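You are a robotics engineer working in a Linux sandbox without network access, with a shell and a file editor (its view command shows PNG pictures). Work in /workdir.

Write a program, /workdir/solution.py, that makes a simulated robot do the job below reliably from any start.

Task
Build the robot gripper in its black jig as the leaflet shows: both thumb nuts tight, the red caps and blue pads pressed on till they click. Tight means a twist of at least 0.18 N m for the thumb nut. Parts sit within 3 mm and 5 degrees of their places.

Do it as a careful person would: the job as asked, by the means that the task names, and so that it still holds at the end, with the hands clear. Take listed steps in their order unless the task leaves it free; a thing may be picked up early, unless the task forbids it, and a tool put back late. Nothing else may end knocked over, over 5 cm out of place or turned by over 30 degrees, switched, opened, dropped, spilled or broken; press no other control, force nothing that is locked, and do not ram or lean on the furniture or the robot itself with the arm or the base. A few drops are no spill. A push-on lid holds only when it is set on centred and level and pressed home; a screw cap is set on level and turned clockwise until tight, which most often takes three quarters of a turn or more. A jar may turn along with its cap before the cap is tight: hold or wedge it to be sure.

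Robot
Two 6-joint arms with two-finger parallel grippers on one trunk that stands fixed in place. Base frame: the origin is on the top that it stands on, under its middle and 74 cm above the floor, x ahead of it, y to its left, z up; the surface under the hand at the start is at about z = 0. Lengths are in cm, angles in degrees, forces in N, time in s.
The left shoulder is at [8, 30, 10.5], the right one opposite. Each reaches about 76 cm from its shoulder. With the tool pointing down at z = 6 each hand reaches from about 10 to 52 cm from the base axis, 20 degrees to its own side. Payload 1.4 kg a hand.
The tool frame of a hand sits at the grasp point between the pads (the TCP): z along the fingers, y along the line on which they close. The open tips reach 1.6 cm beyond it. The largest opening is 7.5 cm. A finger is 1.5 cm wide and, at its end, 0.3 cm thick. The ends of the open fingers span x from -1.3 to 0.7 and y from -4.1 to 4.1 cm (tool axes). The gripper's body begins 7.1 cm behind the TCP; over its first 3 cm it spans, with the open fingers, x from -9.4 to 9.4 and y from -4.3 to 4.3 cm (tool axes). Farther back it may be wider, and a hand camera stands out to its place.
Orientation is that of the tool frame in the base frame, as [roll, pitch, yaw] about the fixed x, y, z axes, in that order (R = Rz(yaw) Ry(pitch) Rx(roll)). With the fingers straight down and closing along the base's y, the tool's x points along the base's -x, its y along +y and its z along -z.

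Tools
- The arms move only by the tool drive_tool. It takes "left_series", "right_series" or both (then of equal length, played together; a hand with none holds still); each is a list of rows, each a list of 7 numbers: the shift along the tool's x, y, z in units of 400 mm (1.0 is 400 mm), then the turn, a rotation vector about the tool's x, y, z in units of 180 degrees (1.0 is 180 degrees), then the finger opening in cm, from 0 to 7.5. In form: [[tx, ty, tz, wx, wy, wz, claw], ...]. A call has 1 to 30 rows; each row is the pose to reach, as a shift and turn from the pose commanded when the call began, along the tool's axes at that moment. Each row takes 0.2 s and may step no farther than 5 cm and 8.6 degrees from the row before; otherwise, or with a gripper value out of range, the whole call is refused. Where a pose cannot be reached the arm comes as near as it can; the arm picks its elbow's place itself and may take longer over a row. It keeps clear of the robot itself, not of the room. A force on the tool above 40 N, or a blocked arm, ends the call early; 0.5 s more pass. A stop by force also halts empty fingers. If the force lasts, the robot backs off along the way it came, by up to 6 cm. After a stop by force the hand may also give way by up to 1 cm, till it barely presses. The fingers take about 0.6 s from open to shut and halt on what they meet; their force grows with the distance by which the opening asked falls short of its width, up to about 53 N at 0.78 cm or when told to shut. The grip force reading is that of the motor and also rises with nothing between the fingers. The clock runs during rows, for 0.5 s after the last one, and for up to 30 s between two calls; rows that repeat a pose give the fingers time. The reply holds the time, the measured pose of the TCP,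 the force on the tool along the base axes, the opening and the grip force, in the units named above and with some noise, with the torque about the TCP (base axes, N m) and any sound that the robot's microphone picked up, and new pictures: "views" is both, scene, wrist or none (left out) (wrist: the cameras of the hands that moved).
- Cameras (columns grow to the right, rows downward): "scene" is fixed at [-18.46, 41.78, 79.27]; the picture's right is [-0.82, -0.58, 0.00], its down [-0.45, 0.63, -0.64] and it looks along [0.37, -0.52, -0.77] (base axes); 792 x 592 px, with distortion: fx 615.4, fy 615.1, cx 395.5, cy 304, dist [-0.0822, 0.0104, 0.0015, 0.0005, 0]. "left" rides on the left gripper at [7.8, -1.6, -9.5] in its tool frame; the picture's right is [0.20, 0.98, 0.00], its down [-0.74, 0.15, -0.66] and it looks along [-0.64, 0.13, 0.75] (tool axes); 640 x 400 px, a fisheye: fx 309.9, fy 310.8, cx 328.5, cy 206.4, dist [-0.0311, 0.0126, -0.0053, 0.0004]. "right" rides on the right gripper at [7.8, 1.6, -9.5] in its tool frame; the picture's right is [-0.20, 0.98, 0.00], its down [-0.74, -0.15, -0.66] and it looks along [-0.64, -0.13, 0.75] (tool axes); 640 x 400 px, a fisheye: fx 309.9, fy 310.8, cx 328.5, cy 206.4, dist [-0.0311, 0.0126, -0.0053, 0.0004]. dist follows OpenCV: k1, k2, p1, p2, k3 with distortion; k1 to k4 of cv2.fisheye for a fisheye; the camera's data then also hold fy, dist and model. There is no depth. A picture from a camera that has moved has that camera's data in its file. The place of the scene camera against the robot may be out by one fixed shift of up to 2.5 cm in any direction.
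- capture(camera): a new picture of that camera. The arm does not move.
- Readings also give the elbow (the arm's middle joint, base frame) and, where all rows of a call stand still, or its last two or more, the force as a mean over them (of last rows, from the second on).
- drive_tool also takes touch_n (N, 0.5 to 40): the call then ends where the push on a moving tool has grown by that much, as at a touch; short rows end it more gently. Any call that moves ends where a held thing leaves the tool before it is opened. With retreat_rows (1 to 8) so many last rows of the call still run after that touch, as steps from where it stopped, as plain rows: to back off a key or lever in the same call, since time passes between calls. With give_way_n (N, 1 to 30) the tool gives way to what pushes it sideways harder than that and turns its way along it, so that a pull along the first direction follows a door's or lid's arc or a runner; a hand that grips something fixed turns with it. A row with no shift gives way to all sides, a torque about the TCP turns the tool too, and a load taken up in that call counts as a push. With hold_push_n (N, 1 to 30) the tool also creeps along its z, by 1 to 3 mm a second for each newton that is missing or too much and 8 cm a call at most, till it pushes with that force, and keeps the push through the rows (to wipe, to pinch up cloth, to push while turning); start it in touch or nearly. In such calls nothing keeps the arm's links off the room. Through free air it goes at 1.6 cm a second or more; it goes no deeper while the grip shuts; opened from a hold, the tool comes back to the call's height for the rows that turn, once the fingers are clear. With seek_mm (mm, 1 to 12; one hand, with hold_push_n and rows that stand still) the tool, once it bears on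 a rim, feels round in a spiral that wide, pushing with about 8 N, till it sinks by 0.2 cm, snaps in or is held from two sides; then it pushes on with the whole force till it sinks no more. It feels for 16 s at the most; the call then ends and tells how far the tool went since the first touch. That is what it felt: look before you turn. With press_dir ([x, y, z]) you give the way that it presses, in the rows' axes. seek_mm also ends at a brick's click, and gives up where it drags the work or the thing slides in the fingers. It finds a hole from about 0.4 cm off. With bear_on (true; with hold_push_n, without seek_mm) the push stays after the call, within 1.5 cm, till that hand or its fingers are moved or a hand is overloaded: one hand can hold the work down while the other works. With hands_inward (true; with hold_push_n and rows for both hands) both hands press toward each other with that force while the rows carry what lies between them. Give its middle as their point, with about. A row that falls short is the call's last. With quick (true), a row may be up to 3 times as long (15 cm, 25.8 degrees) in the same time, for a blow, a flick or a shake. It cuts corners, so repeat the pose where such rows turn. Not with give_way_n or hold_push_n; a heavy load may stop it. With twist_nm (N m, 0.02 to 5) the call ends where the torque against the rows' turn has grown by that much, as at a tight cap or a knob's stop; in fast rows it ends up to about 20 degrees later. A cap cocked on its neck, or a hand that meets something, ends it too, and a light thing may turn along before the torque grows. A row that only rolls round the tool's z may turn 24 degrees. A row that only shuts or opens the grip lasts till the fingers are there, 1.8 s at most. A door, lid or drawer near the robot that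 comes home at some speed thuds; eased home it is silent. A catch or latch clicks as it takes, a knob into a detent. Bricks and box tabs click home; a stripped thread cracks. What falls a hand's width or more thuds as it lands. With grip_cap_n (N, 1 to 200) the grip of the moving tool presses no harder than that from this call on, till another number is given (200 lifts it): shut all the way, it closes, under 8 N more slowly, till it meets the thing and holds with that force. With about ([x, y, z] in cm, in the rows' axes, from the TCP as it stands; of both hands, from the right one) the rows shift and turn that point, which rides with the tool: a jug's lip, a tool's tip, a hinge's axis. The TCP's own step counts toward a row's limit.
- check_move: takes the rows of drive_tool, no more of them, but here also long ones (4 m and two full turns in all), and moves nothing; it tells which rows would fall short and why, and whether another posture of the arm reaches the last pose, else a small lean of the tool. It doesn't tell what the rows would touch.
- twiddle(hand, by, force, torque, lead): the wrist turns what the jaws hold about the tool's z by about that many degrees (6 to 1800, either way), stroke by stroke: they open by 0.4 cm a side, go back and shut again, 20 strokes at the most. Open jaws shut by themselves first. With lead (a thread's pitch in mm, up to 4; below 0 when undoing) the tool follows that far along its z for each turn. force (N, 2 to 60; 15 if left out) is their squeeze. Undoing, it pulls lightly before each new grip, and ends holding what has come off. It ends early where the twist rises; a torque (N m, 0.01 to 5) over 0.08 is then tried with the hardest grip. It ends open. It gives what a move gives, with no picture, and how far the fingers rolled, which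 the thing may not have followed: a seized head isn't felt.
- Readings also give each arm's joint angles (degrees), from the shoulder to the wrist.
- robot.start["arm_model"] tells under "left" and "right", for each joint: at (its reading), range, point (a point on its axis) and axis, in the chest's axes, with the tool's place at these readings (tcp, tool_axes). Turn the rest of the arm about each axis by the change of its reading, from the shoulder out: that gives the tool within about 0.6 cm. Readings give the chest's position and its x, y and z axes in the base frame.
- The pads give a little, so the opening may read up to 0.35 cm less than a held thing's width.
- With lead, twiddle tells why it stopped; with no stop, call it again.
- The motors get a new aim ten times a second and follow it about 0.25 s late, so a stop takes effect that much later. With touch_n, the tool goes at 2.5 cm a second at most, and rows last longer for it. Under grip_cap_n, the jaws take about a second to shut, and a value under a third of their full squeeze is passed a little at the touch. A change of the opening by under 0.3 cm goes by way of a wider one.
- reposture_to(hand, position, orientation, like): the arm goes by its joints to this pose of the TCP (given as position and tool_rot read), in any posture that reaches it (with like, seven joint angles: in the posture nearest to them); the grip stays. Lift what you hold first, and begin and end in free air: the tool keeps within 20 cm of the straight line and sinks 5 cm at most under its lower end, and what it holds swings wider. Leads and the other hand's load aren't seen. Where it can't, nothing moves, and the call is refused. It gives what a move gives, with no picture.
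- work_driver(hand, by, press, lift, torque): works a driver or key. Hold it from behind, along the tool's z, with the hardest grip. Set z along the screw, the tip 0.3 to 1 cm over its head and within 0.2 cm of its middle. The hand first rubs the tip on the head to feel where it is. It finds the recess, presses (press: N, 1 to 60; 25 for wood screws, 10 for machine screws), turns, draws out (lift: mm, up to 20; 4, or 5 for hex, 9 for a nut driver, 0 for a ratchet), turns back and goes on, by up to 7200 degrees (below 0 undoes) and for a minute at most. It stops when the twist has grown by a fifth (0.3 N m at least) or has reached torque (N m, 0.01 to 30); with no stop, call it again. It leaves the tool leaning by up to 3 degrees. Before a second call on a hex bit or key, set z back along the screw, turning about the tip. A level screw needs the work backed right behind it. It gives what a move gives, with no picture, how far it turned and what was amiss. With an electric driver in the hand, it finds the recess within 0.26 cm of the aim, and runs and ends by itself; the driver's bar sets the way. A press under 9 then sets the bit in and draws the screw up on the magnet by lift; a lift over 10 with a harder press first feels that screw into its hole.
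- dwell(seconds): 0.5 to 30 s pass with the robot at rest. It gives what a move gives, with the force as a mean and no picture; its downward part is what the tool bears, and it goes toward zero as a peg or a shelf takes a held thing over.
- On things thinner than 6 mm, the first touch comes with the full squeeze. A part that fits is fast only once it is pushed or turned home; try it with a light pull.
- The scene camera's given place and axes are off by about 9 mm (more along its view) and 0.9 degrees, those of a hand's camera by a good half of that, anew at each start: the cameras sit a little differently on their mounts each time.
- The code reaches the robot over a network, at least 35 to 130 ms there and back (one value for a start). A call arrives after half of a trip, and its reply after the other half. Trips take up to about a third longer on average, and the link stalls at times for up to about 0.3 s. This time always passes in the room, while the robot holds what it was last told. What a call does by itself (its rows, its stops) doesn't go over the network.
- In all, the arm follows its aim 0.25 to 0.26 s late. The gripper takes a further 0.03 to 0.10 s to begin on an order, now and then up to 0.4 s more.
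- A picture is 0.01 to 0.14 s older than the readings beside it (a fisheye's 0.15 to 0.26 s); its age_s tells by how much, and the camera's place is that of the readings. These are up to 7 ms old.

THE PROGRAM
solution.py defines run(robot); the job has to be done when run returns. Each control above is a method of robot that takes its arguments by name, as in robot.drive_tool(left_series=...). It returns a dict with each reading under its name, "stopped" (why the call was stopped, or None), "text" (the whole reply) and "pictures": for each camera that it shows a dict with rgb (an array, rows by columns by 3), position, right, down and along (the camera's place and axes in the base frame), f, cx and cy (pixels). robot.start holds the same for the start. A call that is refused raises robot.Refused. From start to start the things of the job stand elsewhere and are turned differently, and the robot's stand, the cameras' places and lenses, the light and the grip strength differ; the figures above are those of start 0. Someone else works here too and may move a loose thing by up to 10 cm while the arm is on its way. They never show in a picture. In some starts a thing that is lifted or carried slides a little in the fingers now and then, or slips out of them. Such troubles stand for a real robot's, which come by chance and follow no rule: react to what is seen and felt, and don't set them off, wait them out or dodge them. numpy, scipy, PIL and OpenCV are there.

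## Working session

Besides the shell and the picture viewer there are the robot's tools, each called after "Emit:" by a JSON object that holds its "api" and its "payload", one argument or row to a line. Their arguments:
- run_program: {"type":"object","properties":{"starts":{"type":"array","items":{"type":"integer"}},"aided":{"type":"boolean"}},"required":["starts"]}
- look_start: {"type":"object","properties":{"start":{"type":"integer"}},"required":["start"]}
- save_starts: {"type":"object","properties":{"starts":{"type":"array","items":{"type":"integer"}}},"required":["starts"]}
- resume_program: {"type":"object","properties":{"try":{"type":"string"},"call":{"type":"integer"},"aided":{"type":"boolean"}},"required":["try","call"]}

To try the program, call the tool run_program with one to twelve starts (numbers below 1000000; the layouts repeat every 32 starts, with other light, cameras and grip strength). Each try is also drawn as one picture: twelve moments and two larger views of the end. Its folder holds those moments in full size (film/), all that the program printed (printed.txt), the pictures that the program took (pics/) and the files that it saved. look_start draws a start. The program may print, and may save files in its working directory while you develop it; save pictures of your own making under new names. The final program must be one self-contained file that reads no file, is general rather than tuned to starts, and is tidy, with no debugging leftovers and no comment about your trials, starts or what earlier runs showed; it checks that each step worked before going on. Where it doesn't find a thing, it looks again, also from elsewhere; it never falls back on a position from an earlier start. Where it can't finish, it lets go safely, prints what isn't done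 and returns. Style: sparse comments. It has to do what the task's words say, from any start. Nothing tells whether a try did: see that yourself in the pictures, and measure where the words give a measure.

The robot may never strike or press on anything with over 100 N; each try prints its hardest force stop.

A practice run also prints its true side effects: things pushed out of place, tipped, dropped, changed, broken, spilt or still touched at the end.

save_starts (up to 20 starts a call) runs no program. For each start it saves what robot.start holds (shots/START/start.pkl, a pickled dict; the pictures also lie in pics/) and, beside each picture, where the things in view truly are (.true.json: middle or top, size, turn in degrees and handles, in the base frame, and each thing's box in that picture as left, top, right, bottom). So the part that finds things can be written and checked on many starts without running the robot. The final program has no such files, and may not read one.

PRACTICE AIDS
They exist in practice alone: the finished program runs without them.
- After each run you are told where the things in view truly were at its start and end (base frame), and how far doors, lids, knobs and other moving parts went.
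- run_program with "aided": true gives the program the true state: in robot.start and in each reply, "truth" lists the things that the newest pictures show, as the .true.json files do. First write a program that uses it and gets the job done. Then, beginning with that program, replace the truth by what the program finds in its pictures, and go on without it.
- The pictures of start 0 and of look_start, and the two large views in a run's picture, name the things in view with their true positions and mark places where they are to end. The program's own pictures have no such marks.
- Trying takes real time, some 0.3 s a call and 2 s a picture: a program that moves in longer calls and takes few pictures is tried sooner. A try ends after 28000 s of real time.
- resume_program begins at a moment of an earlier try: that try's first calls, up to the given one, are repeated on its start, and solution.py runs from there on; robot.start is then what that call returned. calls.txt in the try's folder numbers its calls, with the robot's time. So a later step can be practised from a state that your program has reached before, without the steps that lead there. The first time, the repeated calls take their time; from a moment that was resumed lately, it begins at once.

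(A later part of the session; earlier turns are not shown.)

View /workdir/v/m0.png

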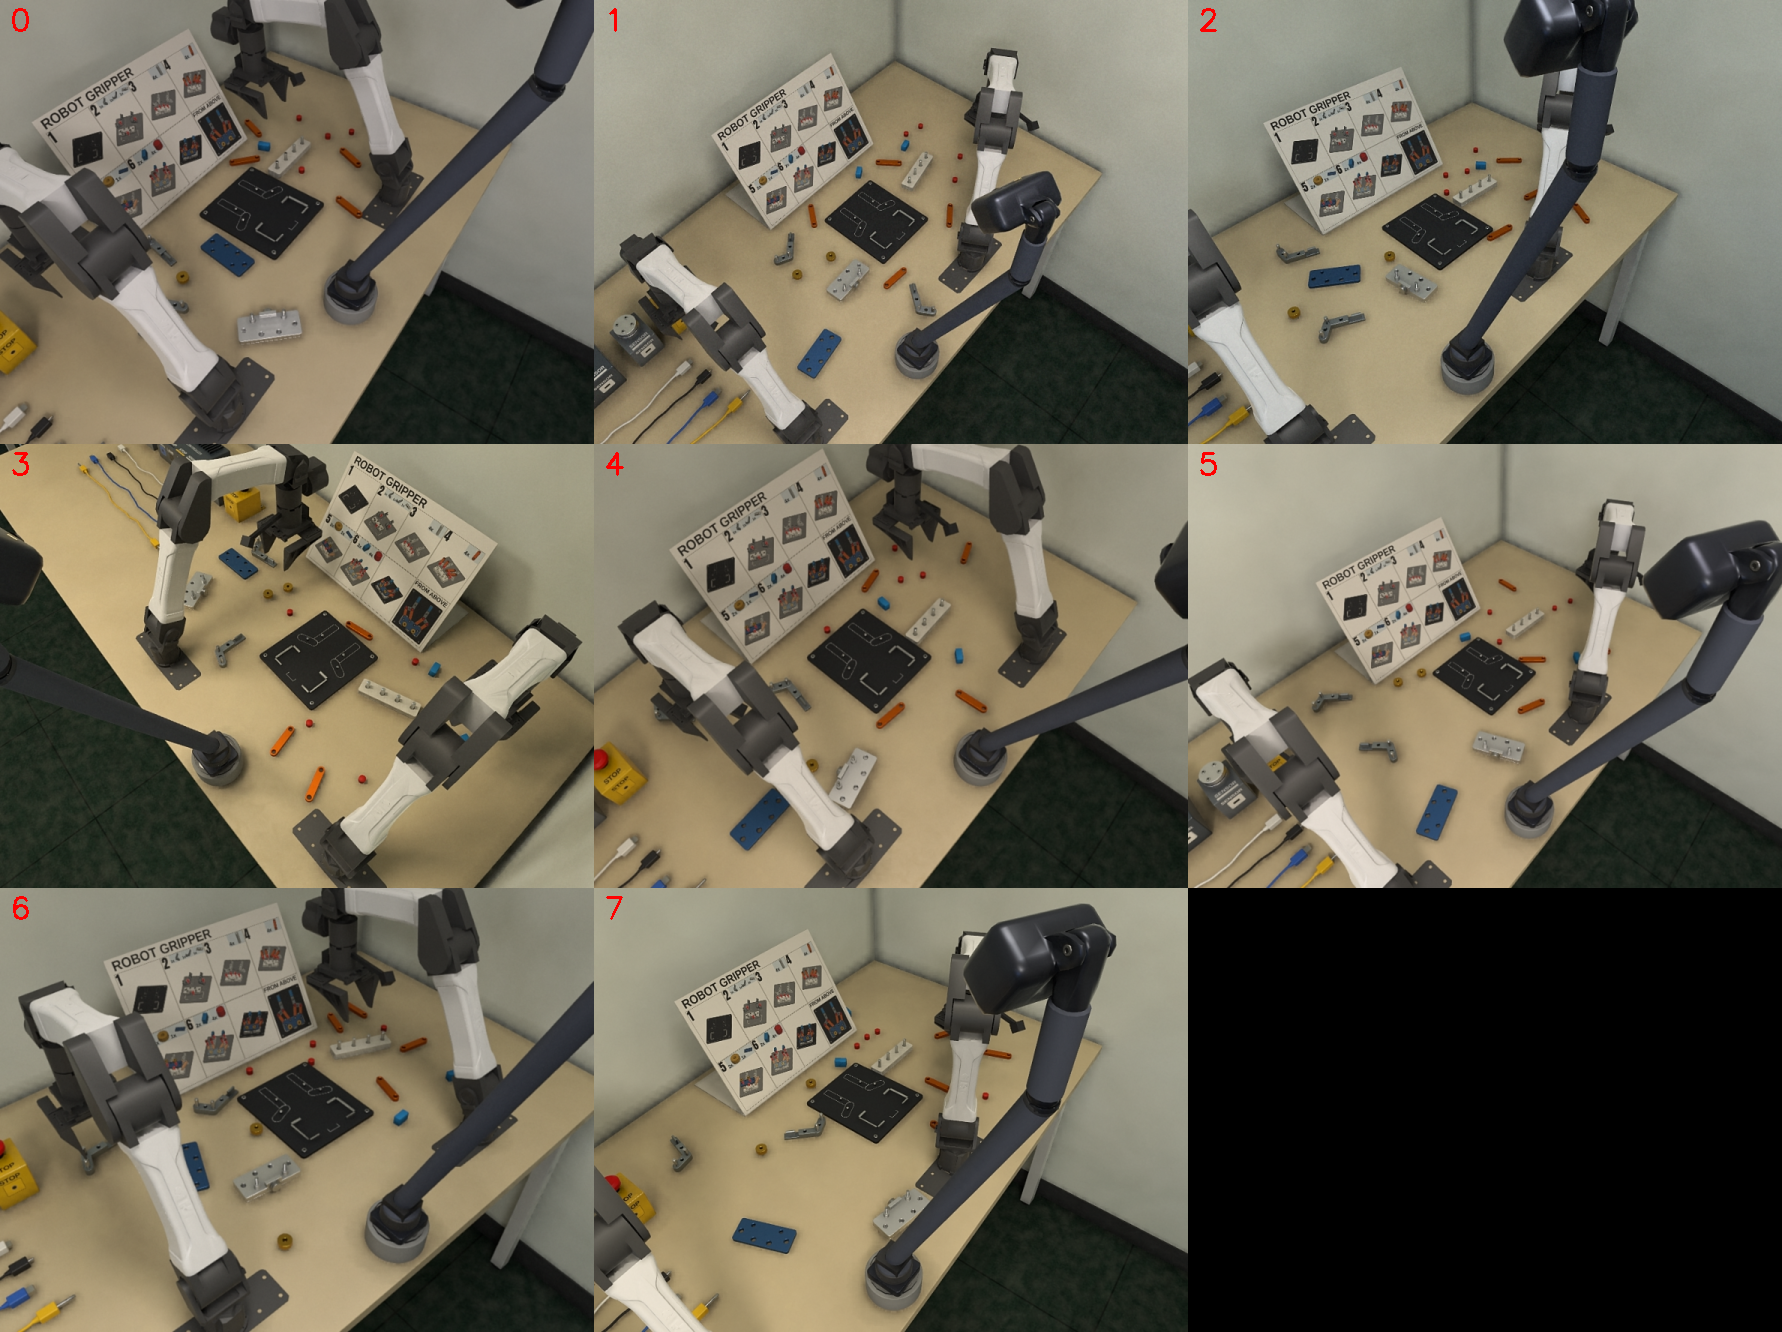

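View /workdir/v/m1.png

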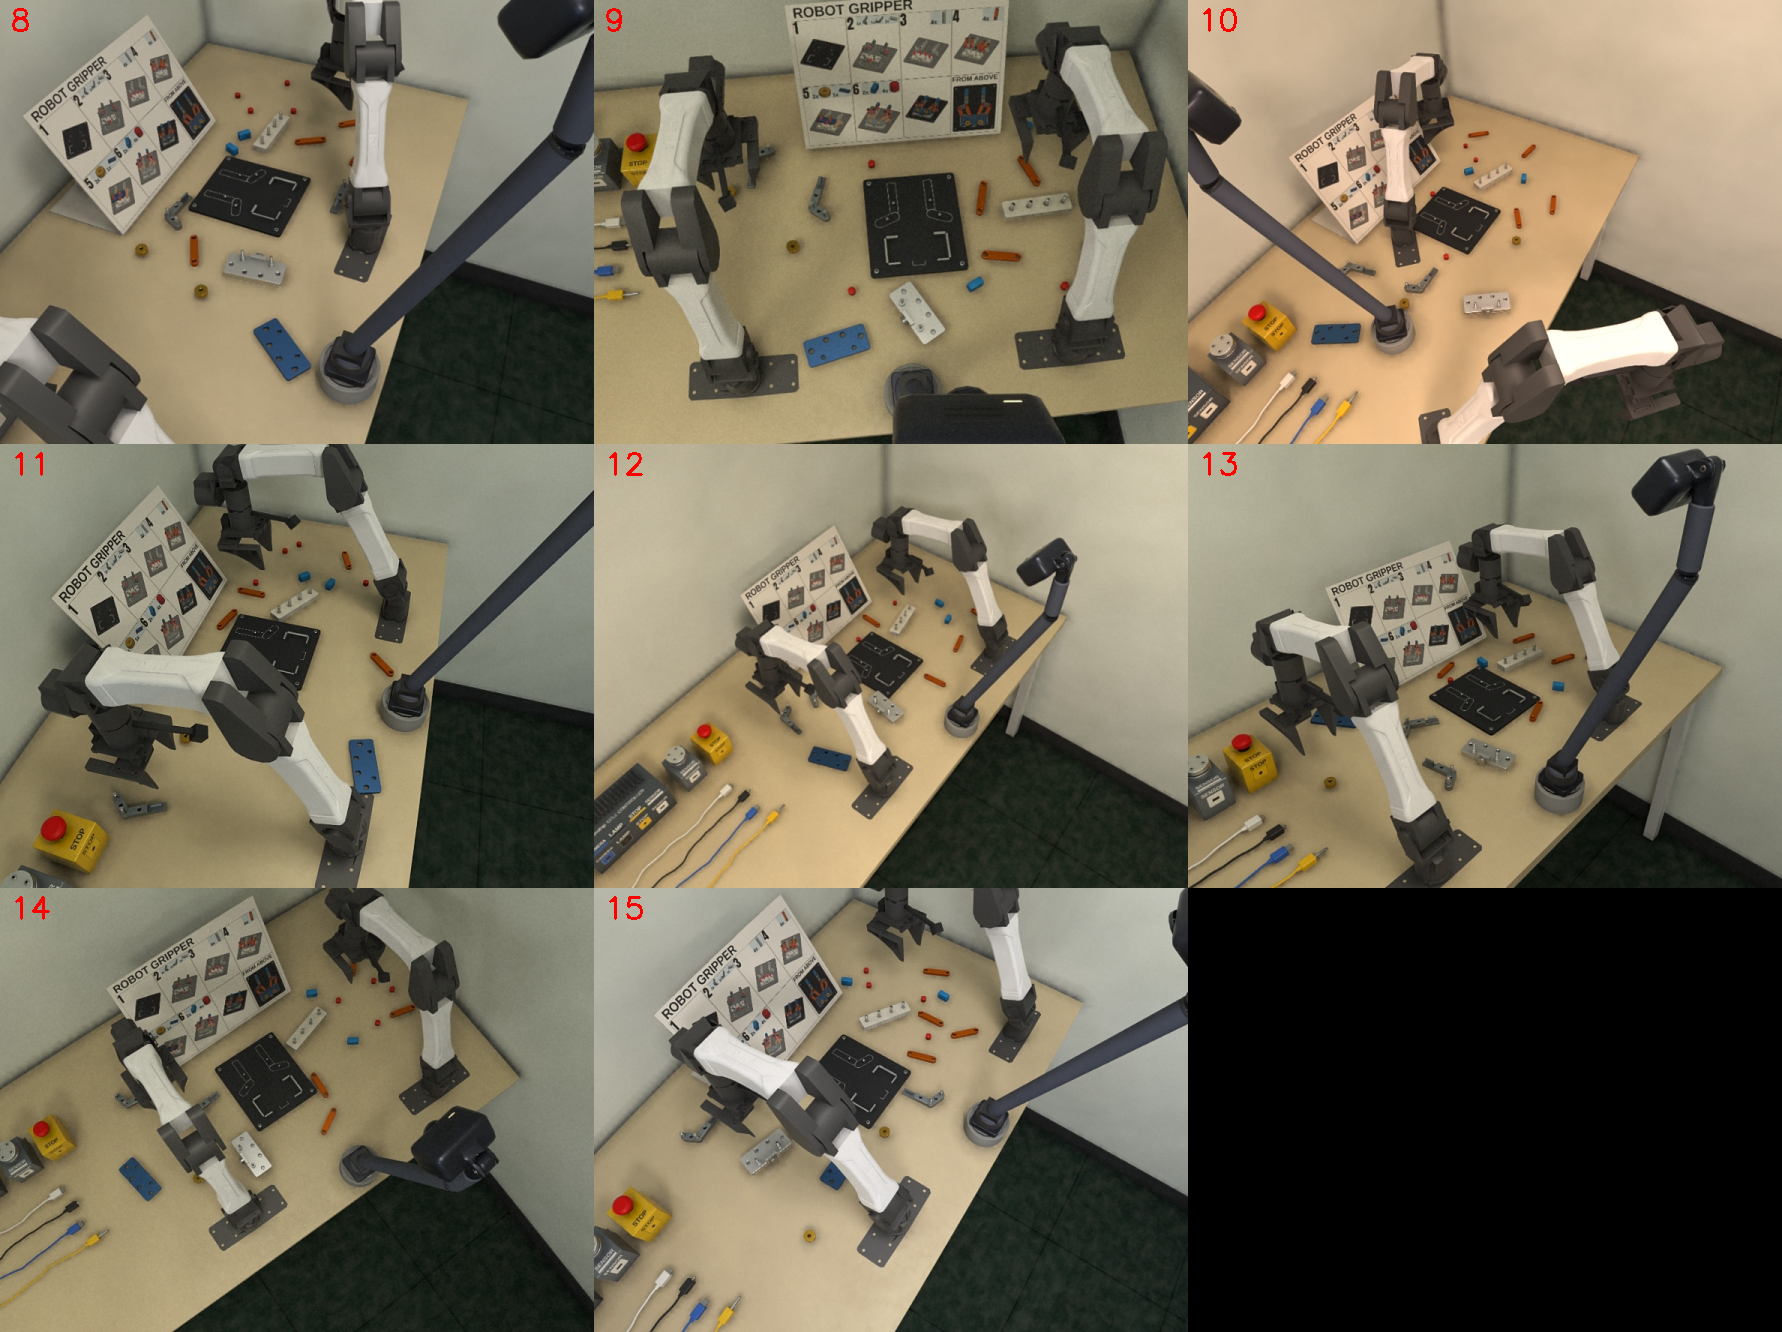

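```bash
cd /workdir; python3 -c "
import json,collections
keys=set()
for s in range(32):
    t=json.load(open(f'shots/{s}/pics/000_scene.true.json'))
    for k in t: keys.add(k)
    for x in t['things']:
        for k in x: keys.add('.'+k)
    print(s,' | '.join('%s %.0f,%.0f'%(x['name'].split()[-1][:3] if 'gripper f' not in x['name'] else x['name'][0].upper(),*x['centre'][:2]) for x in t['things']))
print(keys)
"
```

```text
0 pal 9,13 | L 26,24 | R 39,14 | pin 33,-21 | lin 42,-19 | pin 33,-25 | lin 48,-30 | pin 33,-28 | lin 13,-21 | pin 33,-32 | lin 21,-35 | cov 27,5 | pad 24,-51 | cap 26,-44 | cap 30,-39 | nut 30,15
1 pal 26,-5 | L 45,-1 | R 8,-13 | pin 34,-40 | lin 18,-13 | pin 35,-43 | lin 47,-14 | pin 36,-46 | lin 44,-42 | pin 37,-50 | lin 19,-38 | cov 18,14 | nut 34,-7 | pad 45,-50 | cap 25,-49 | cap 30,-58
2 pal 24,-7 | L 52,5 | R 26,10 | pin 37,-36 | lin 39,-60 | pin 36,-40 | lin 21,-34 | pin 36,-43 | lin 10,-54 | pin 36,-47 | lin 24,-52 | cov 39,3 | nut 36,15 | pad 15,-40 | cap 45,-47 | cap 51,-57
3 pal 22,42 | L 45,41 | R 19,21 | pin 36,-8 | lin 12,-16 | pin 37,-11 | lin 46,5 | pin 38,-14 | lin 13,-5 | pin 40,-18 | lin 32,-29 | cov 37,43 | nut 41,27 | pad 51,-14 | cap 50,-10 | cap 37,21
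4 pal 17,19 | L 56,33 | R 39,15 | pin 29,-15 | lin 36,-45 | pin 29,-19 | lin 20,4 | pin 30,-22 | lin 9,-10 | pin 30,-26 | lin 48,-21 | cov 24,36 | nut 24,22 | pad 41,-18 | cap 46,-3 | cap 40,-31
5 pal 15,-8 | L 36,11 | R 56,10 | pin 37,-42 | lin 17,-23 | pin 37,-45 | lin 26,-36 | pin 37,-49 | lin 53,-59 | pin 36,-52 | lin 14,-55 | cov 15,12 | nut 48,-6 | pad 17,-45 | cap 38,-36 | cap 49,-44
6 pal 23,9 | L 46,4 | R 47,29 | pin 42,-26 | lin 51,-34 | pin 40,-30 | lin 33,-42 | pin 39,-33 | lin 26,-26 | pin 38,-37 | lin 52,-42 | cov 34,18 | nut 10,15 | pad 20,-40 | cap 49,-7 | cap 43,-19
7 pal 8,-13 | L 56,4 | R 38,-18 | pin 37,-45 | lin 16,-69 | pin 37,-49 | lin 22,-49 | pin 37,-52 | lin 32,-69 | pin 37,-56 | lin 12,-37 | cov 26,7 | nut 42,-8 | pad 60,-60 | cap 48,-54 | cap 48,-58
8 pal 24,-15 | L 13,-40 | R 45,-24 | pin 38,-50 | lin 37,-15 | pin 37,-54 | lin 15,-55 | pin 37,-57 | lin 20,-67 | pin 37,-61 | lin 28,-56 | cov 12,-1 | nut 47,-11 | pad 44,-46 | cap 36,-66 | cap 52,-67
9 pal 15,-2 | L 49,27 | R 40,14 | pin 34,-24 | lin 43,-29 | pin 34,-27 | lin 25,-20 | pin 35,-31 | lin 38,-18 | pin 35,-34 | lin 23,-37 | cov 10,13 | nut 44,33 | pad 19,-14 | cap 20,9 | cap 51,-43
10 pal 24,2 | L 9,14 | R -8,21 | pin 33,45 | lin 52,31 | pin 36,47 | lin 53,57 | pin 39,48 | lin 38,72 | pin 42,50 | lin 40,28 | cov -14,4 | nut 4,8 | pad 47,44 | cap 17,20 | cap 32,66
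11 pal 29,5 | L 45,34 | R 42,7 | pin 34,-21 | lin 44,-27 | pin 32,-24 | lin 46,-16 | pin 30,-27 | lin 22,-48 | pin 28,-30 | lin 6,-12 | cov 6,15 | nut 42,19 | pad 24,-36 | cap 15,-39 | cap 40,-47
12 pal 21,9 | L 40,29 | R 40,16 | pin 37,-18 | lin 15,-9 | pin 38,-22 | lin 19,-42 | pin 39,-26 | lin 47,-17 | pin 39,-29 | lin 18,-26 | cov 23,32 | nut 57,24 | pad 33,-38 | cap 33,9 | cap 46,-29
13 pal 18,2 | L 22,13 | R 36,5 | pin 39,-28 | lin 20,-19 | pin 38,-32 | lin 29,-42 | pin 38,-35 | lin 44,-44 | pin 37,-39 | lin 49,-16 | cov 54,16 | nut 37,30 | pad 44,-25 | cap 45,-13 | cap 24,-48
14 pal 19,21 | L 50,37 | R 36,23 | pin 37,-6 | lin 14,-1 | pin 38,-10 | lin 24,-5 | pin 40,-13 | lin 28,-37 | pin 40,-17 | lin 48,-35 | cov 30,47 | nut 21,35 | pad 47,-19 | cap 35,-38 | cap 29,-29
15 pal 39,33 | L 57,37 | R 17,0 | pin 41,-10 | lin 23,-9 | pin 39,-13 | lin 34,-36 | pin 37,-16 | lin 17,-22 | pin 35,-19 | lin 27,-21 | cov 23,26 | nut 19,43 | pad 28,-29 | cap 52,-25 | cap 25,-15
16 pal 30,23 | L 43,35 | R 18,4 | pin 36,-10 | lin 30,-32 | pin 36,-14 | lin 19,-8 | pin 36,-17 | lin 45,-30 | pin 37,-21 | lin 27,-7 | cov 23,48 | nut 19,36 | pad 30,-18 | cap 47,-10 | cap 46,2
17 pal 15,7 | L 36,0 | R 33,-9 | pin 40,-36 | lin 14,-14 | pin 40,-39 | lin 17,-28 | pin 41,-43 | pin 42,-46 | lin 24,-55 | cov 37,9 | nut 52,3 | pad 39,-54 | cap 35,-50 | cap 21,-49 | nut 48,-19
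18 pal 20,-3 | L 31,-9 | R 42,-11 | pin 42,-39 | lin 25,-40 | pin 42,-43 | lin 9,-51 | pin 42,-47 | lin 53,-50 | pin 42,-50 | lin 19,-60 | cov 39,14 | nut 18,-21 | pad 52,-58 | cap 11,-37 | cap 46,-27
19 pal 13,-12 | L 46,-5 | R 44,-19 | pin 38,-50 | lin 15,-46 | pin 38,-53 | lin 22,-63 | pin 38,-57 | lin 21,-53 | pin 38,-60 | lin 32,-76 | cov 26,2 | nut 14,-20 | pad 49,-49 | cap 12,-36 | cap 21,-73
20 pal 14,2 | L 35,5 | R 47,-15 | pin 38,-32 | lin 18,-43 | pin 39,-36 | lin 46,-34 | pin 40,-39 | lin 14,-17 | pin 41,-42 | lin 21,-26 | cov 27,19 | nut 48,2 | pad 13,-34 | cap 23,-44 | cap 27,-29
21 pal 11,8 | L 47,26 | R 34,12 | pin 43,-19 | lin 32,-20 | pin 42,-23 | lin 13,-7 | pin 40,-26 | lin 25,-24 | pin 39,-29 | lin 32,-42 | cov 26,28 | nut 40,33 | pad 12,-15 | cap 22,-35 | cap 46,4
22 pal 54,20 | L 14,-14 | R 40,-1 | pin 33,-26 | lin 46,-16 | pin 31,-29 | lin 52,-48 | pin 30,-32 | lin 46,-41 | pin 28,-36 | lin 18,-39 | cov 11,16 | nut 37,26 | pad 38,-33 | cap 49,-10 | cap 18,-31
23 pal 23,32 | L 36,26 | R 17,15 | pin 34,-13 | lin 28,-31 | pin 34,-17 | lin 16,4 | pin 33,-20 | lin 27,-10 | pin 32,-24 | lin 54,-23 | cov 36,45 | nut 46,14 | pad 14,-3 | cap 42,-8 | cap 41,-14
24 pal 20,38 | L 38,21 | R 51,40 | pin 31,-5 | lin 19,-6 | pin 30,-9 | lin 17,-29 | pin 30,-12 | lin 59,-26 | pin 30,-16 | lin 41,-11 | cov 11,9 | nut 36,35 | pad 44,-25 | cap 48,-1 | cap 35,-23
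25 pal 38,20 | L 53,30 | R 37,11 | pin 45,-17 | lin 18,-8 | pin 44,-21 | lin 26,-20 | pin 44,-24 | lin 31,-35 | pin 44,-28 | lin 16,-33 | cov 13,7 | nut 25,14 | pad 51,-42 | cap 26,-40 | cap 47,-38
26 pal 14,-6 | L 42,20 | R 38,4 | pin 39,-32 | lin 14,-21 | pin 41,-35 | lin 47,-10 | pin 43,-38 | lin 47,-24 | pin 44,-42 | lin 35,-53 | cov 14,11 | nut 26,6 | pad 19,-31 | cap 32,-36 | cap 51,-49
27 pal 28,19 | L 36,50 | R 43,24 | pin 29,-14 | lin 43,-32 | pin 28,-17 | lin 11,-15 | pin 26,-20 | lin 38,-16 | pin 25,-24 | lin 46,5 | cov 16,44 | nut 47,33 | pad 11,-3 | cap 19,-1 | cap 23,-6
28 pal 9,11 | L 27,12 | R 40,25 | pin 40,-20 | lin 34,-24 | pin 40,-24 | lin 34,-47 | pin 40,-27 | lin 48,-18 | pin 40,-31 | lin 43,-40 | cov 24,28 | nut 47,15 | pad 21,-2 | cap 18,-15 | cap 20,-9
29 pal 33,28 | L 56,38 | R 44,19 | pin 40,-6 | lin 23,-24 | pin 39,-10 | lin 27,-11 | pin 38,-13 | lin 47,-7 | pin 37,-17 | lin 32,-35 | cov 17,49 | nut 16,24 | pad 13,8 | cap 45,-18 | cap 9,-14
30 pal 14,-1 | L 25,8 | R 57,15 | pin 41,-27 | lin 18,-18 | pin 40,-30 | lin 16,-31 | pin 39,-34 | lin 43,-48 | pin 38,-37 | lin 26,-37 | cov 17,20 | nut 39,13 | pad 52,-49 | cap 28,-49 | cap 26,1
31 pal 22,23 | L 40,22 | R 44,46 | pin 41,-9 | lin 30,-10 | pin 40,-13 | lin 41,-37 | pin 39,-16 | lin 20,-14 | pin 38,-20 | lin 55,-24 | cov 18,40 | nut 35,48 | pad 55,-12 | cap 46,5 | cap 31,-30
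{'.centre', 'things', '.name', '.foot_top_z', '.yaw', 'time_s', '.box', '.size', '.tilt'}
```

View /workdir/v/m2.png

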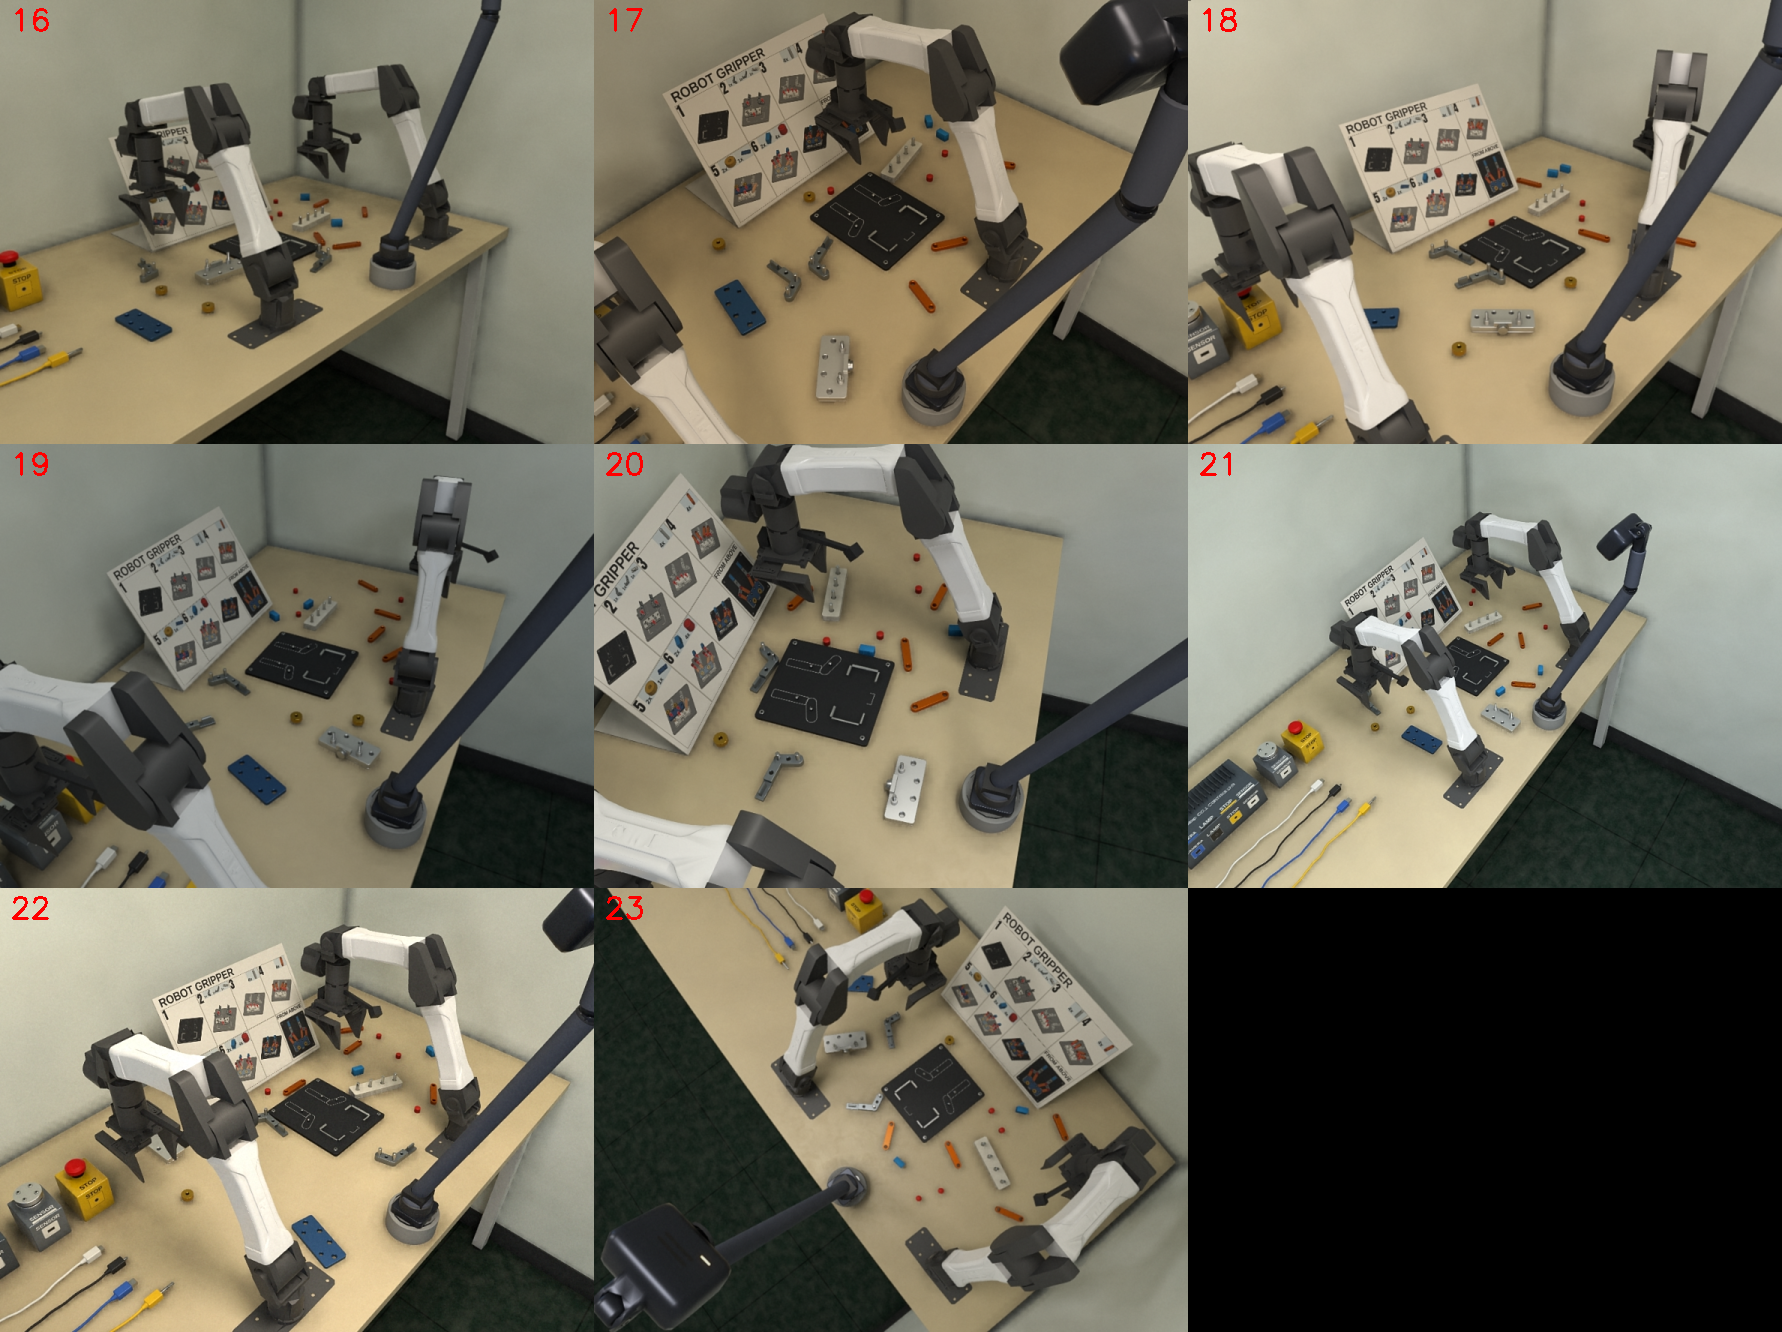

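View /workdir/v/m3.png

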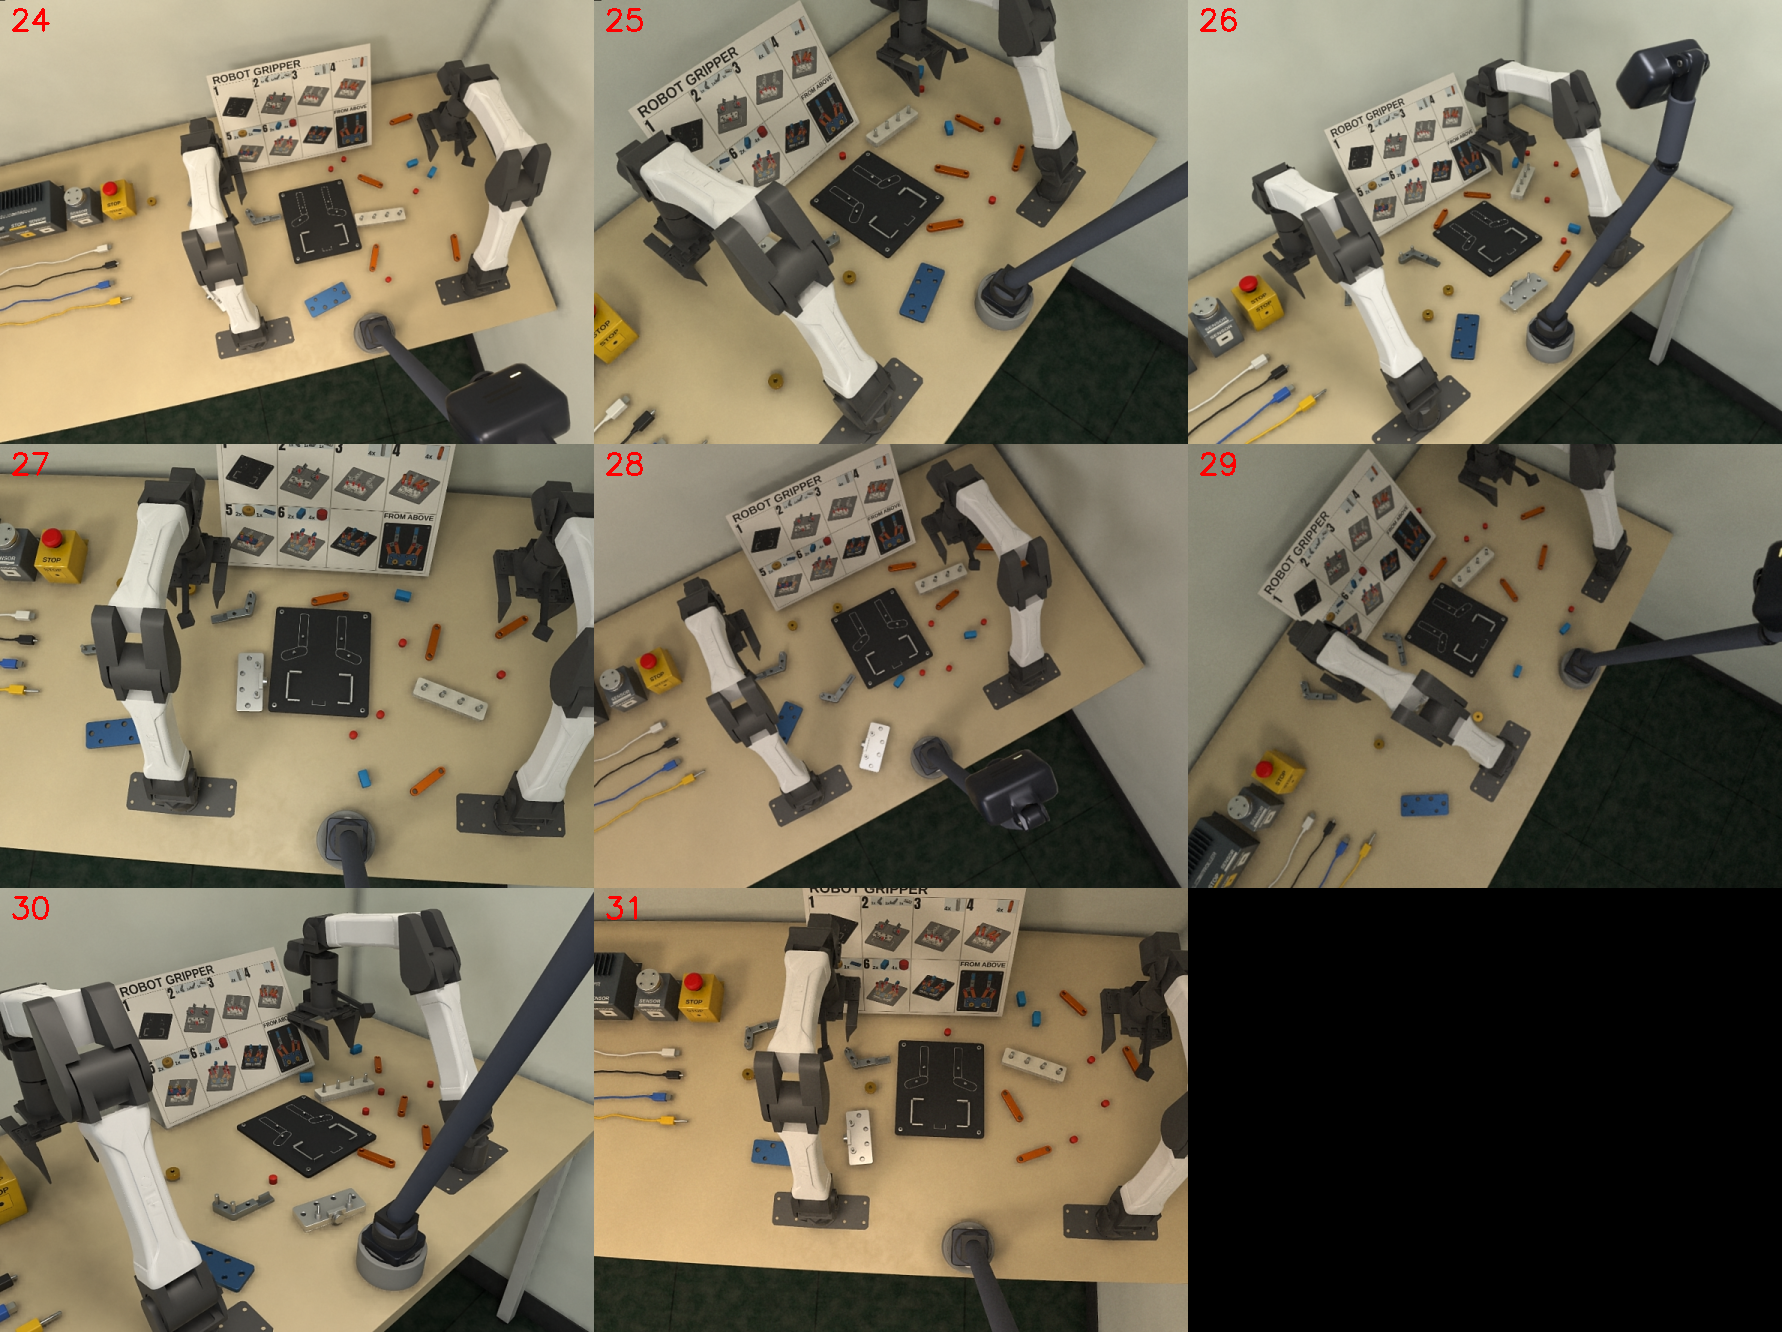

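```bash
cd /workdir; cat > solution.py <<'E'
import numpy as np, json, pickle
from scipy.spatial.transform import Rotation as Rot
def rpy(a): return Rot.from_euler('xyz',a,degrees=True)
def run(robot):
    st=robot.start
    print(st.keys()); print(json.dumps(st.get('truth'))[:3000])
    last=[st]
    def go(h,p,R,g=7.5):
        r=last[0]
        for it in range(2):
            p0=np.array(r[h+'_position']);R0=rpy(r[h+'_tool_rot'])
            d=R0.inv().apply(np.array(p)-p0); w=(R0.inv()*R).as_rotvec(degrees=True)
            n=int(max(np.linalg.norm(d)/3,np.linalg.norm(w)/6))+1
            rows=[[*(d*k/n/40),*(w*k/n/180),g] for k in range(1,n+1)]
            r=robot.drive_tool(**{h+'_series':rows})
            print(r['text'])
        last[0]=r
    def tool(yaw,pitch=0):
        return Rot.from_euler('z',yaw,degrees=True)*Rot.from_euler('y',-pitch,degrees=True)*rpy([180,0,180])
    k=[0]
    def snap(h):
        robot.dwell(seconds=0.5)
        r=robot.capture(camera=h)
        pickle.dump(r,open(f'c{k[0]}.pkl','wb'));k[0]+=1
    go('right',[35,-25,22],tool(0))
    go('right',[38,-14,22],tool(0,10)); snap('right')
    go('right',[46,-14,16],tool(0,10)); snap('right')
    go('right',[46,-4,16],tool(0,10)); snap('right')
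    go('right',[46,4,16],tool(0,10)); snap('right')
    go('right',[48,-14,9],tool(0,10)); snap('right')
    go('right',[48,-4,9],tool(0,10)); snap('right')
    go('right',[48,4,9],tool(0,10)); snap('right')
    go('right',[30,-10,14],tool(0,-15)); snap('right')
    go('right',[30,-10,7],tool(0,-15)); snap('right')
    go('right',[32,-26,8],tool(0,-15)); snap('right')
    go('right',[32,-40,12],tool(0,-15)); snap('right')
    go('left',[39,14,6],tool(0,-15)); snap('left')
    go('left',[26,23,6],tool(0,-15)); snap('left')
    go('left',[26,7,6],tool(-30,-15)); snap('left')
    go('left',[10,13,8],tool(-70,-15)); snap('left')
    go('left',[10,13,8],tool(-130,-10)); snap('left')
    snap('scene')
E
```

```text
(no output)
```

Emit:
{"api": "run_program", "payload": {
  "starts": [0],
  "aided": true
}}

```text
start 0: the program ran to its end; ended at 56 s after 68 calls; force stops 0; side effects: none; picture: runs/004_start0/film.png
truly, at the start (base frame, cm): gripper palm middle [9.4, 13.1, 2.1], turned 44.0 degrees; left gripper finger middle [26.4, 23.7, 1.7], turned 3.0 degrees; right gripper finger middle [39.2, 14.1, 1.7], turned 82.0 degrees; pivot pin middle [32.9, -21.0, 2.1], turned -89.0 degrees; finger link middle [41.7, -19.3, 0.5], turned -41.0 degrees; pivot pin middle [32.9, -24.6, 2.1], turned -89.0 degrees; finger link middle [48.0, -30.5, 0.5], turned 68.0 degrees; pivot pin middle [33.0, -28.2, 2.1], turned -89.0 degrees; finger link middle [12.6, -20.8, 0.5], turned -104.0 degrees; pivot pin middle [33.0, -31.8, 2.1], turned -89.0 degrees; finger link middle [20.8, -35.2, 0.5], turned -111.0 degrees; palm cover middle [26.6, 5.0, 0.4], turned 176.0 degrees; finger pad middle [24.0, -51.0, 1.0], turned -54.0 degrees; pin cap middle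 [25.7, -43.9, 0.7], turned -43.0 degrees; pin cap middle [29.8, -38.9, 0.7], turned 17.0 degrees; thumb nut middle [29.9, 14.8, 0.8], turned 170.0 degrees
truly, at the end (base frame, cm): gripper palm middle [9.4, 13.1, 2.1], turned 44.0 degrees; left gripper finger middle [26.4, 23.7, 1.7], turned 3.0 degrees; right gripper finger middle [39.2, 14.1, 1.7], turned 82.0 degrees; pivot pin middle [32.9, -21.0, 2.1], turned -89.0 degrees; finger link middle [41.7, -19.3, 0.5], turned -41.0 degrees; pivot pin middle [32.9, -24.6, 2.1], turned -89.0 degrees; finger link middle [48.0, -30.5, 0.5], turned 68.0 degrees; pivot pin middle [33.0, -28.2, 2.1], turned -89.0 degrees; finger link middle [12.6, -20.8, 0.5], turned -104.0 degrees; pivot pin middle [33.0, -31.8, 2.1], turned -89.0 degrees; finger link middle [20.8, -35.2, 0.5], turned -111.0 degrees; palm cover middle [26.6, 5.0, 0.4], turned 176.0 degrees; thumb nut middle [14.0, 25.3, 0.8], turned 161.0 degrees; finger pad middle [24.0, -51.0, 1.0], turned -54.0 degrees; pin cap middle [25.7, -43.9, 0.7], turned -43.0 degrees; pin cap middle [29.8, -38.9, 0.7], turned 17.0 degrees
: [-14.5, 22.4, 0.0, 83.6, 87.8, 93.9, -14.4]
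right_elbow: [17.71, -33.0, 34.89]
left joints allow a turn about the tool's z of: [130.0, -120.0]
chest position: [-0.01, -0.0, 10.5]
chest axes: [[1.0, 0.0, 0.0], [0.0, 1.0, 0.0], [0.0, 0.0, 1.0]]
time: 49.5
left_position: [10.0, 13.07, 7.94]
left_tool_rot: [-179.9, -15.2, 110.0]
left_contact_force: [-0.2, -0.2, 0.0]
left_torque: [0.0, 0.03, -0.03]
left_grip_width: 7.49
left_finger_force: 0.1
left_joint angles: [74.4, 3.5, 0.0, 116.0, 75.6, 88.7, 4.3]
left_elbow: [7.0, 26.51, 36.9]
right_position: [31.98, -39.05, 11.7]
right_tool_rot: [-179.7, -14.3, -179.7]
right_contact_force: [0.3, -0.3, -0.2]
right_torque: [0.01, -0.03, -0.02]
right_grip_width: 7.49
right_finger_force: 0.0
right_joint angles: [-14.5, 22.4, 0.0, 83.6, 87.8, 93.9, -14.4]
right_elbow: [17.71, -33.0, 34.89]
left joints allow a turn about the tool's z of: [130.0, -120.0]
chest position: [-0.01, -0.0, 10.5]
chest axes: [[1.0, 0.0, 0.0], [0.0, 1.0, 0.0], [0.0, 0.0, 1.0]]
time: 53.3
left_position: [10.07, 12.98, 8.19]
left_tool_rot: [-179.9, -10.2, 50.3]
left_contact_force: [-0.1, -3.7, 0.8]
left_torque: [0.07, 0.08, 0.04]
left_grip_width: 7.49
left_finger_force: 0.0
left_joint angles: [91.4, -6.3, 0.0, 123.0, 71.4, 96.3, -37.8]
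left_elbow: [6.0, 30.9, 36.7]
right_position: [31.99, -39.04, 11.7]
right_tool_rot: [-179.7, -14.3, -179.7]
right_contact_force: [-0.2, 0.1, -0.2]
right_torque: [-0.01, -0.01, -0.01]
right_grip_width: 7.49
right_finger_force: 0.0
right_joint angles: [-14.5, 22.4, 0.0, 83.6, 87.8, 93.9, -14.4]
right_elbow: [17.71, -33.0, 34.89]
left joints allow a turn about the tool's z of: [80.0, -170.0]
chest position: [-0.01, -0.0, 10.5]
chest axes: [[1.0, 0.0, 0.0], [0.0, 1.0, 0.0], [0.0, 0.0, 1.0]]
time: 54.1
left_position: [10.07, 12.98, 8.01]
left_tool_rot: [179.9, -9.9, 50.1]
left_contact_force: [-0.4, -3.1, 1.2]
left_torque: [0.05, 0.03, 0.07]
left_grip_width: 7.49
left_finger_force: 0.1
left_joint angles: [91.4, -6.6, 0.0, 123.5, 70.8, 96.2, -38.0]
left_elbow: [5.98, 30.99, 36.69]
right_position: [31.98, -39.05, 11.7]
right_tool_rot: [-179.7, -14.3, -179.7]
right_contact_force: [0.6, 0.4, 0.0]
right_torque: [0.0, 0.02, 0.03]
right_grip_width: 7.49
right_finger_force: 0.0
right_joint angles: [-14.5, 22.4, 0.0, 83.6, 87.8, 93.9, -14.4]
right_elbow: [17.71, -33.0, 34.89]
left joints allow a turn about the tool's z of: [80.0, -170.0]
chest position: [-0.01, -0.0, 10.5]
chest axes: [[1.0, 0.0, 0.0], [0.0, 1.0, 0.0], [0.0, 0.0, 1.0]]
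```

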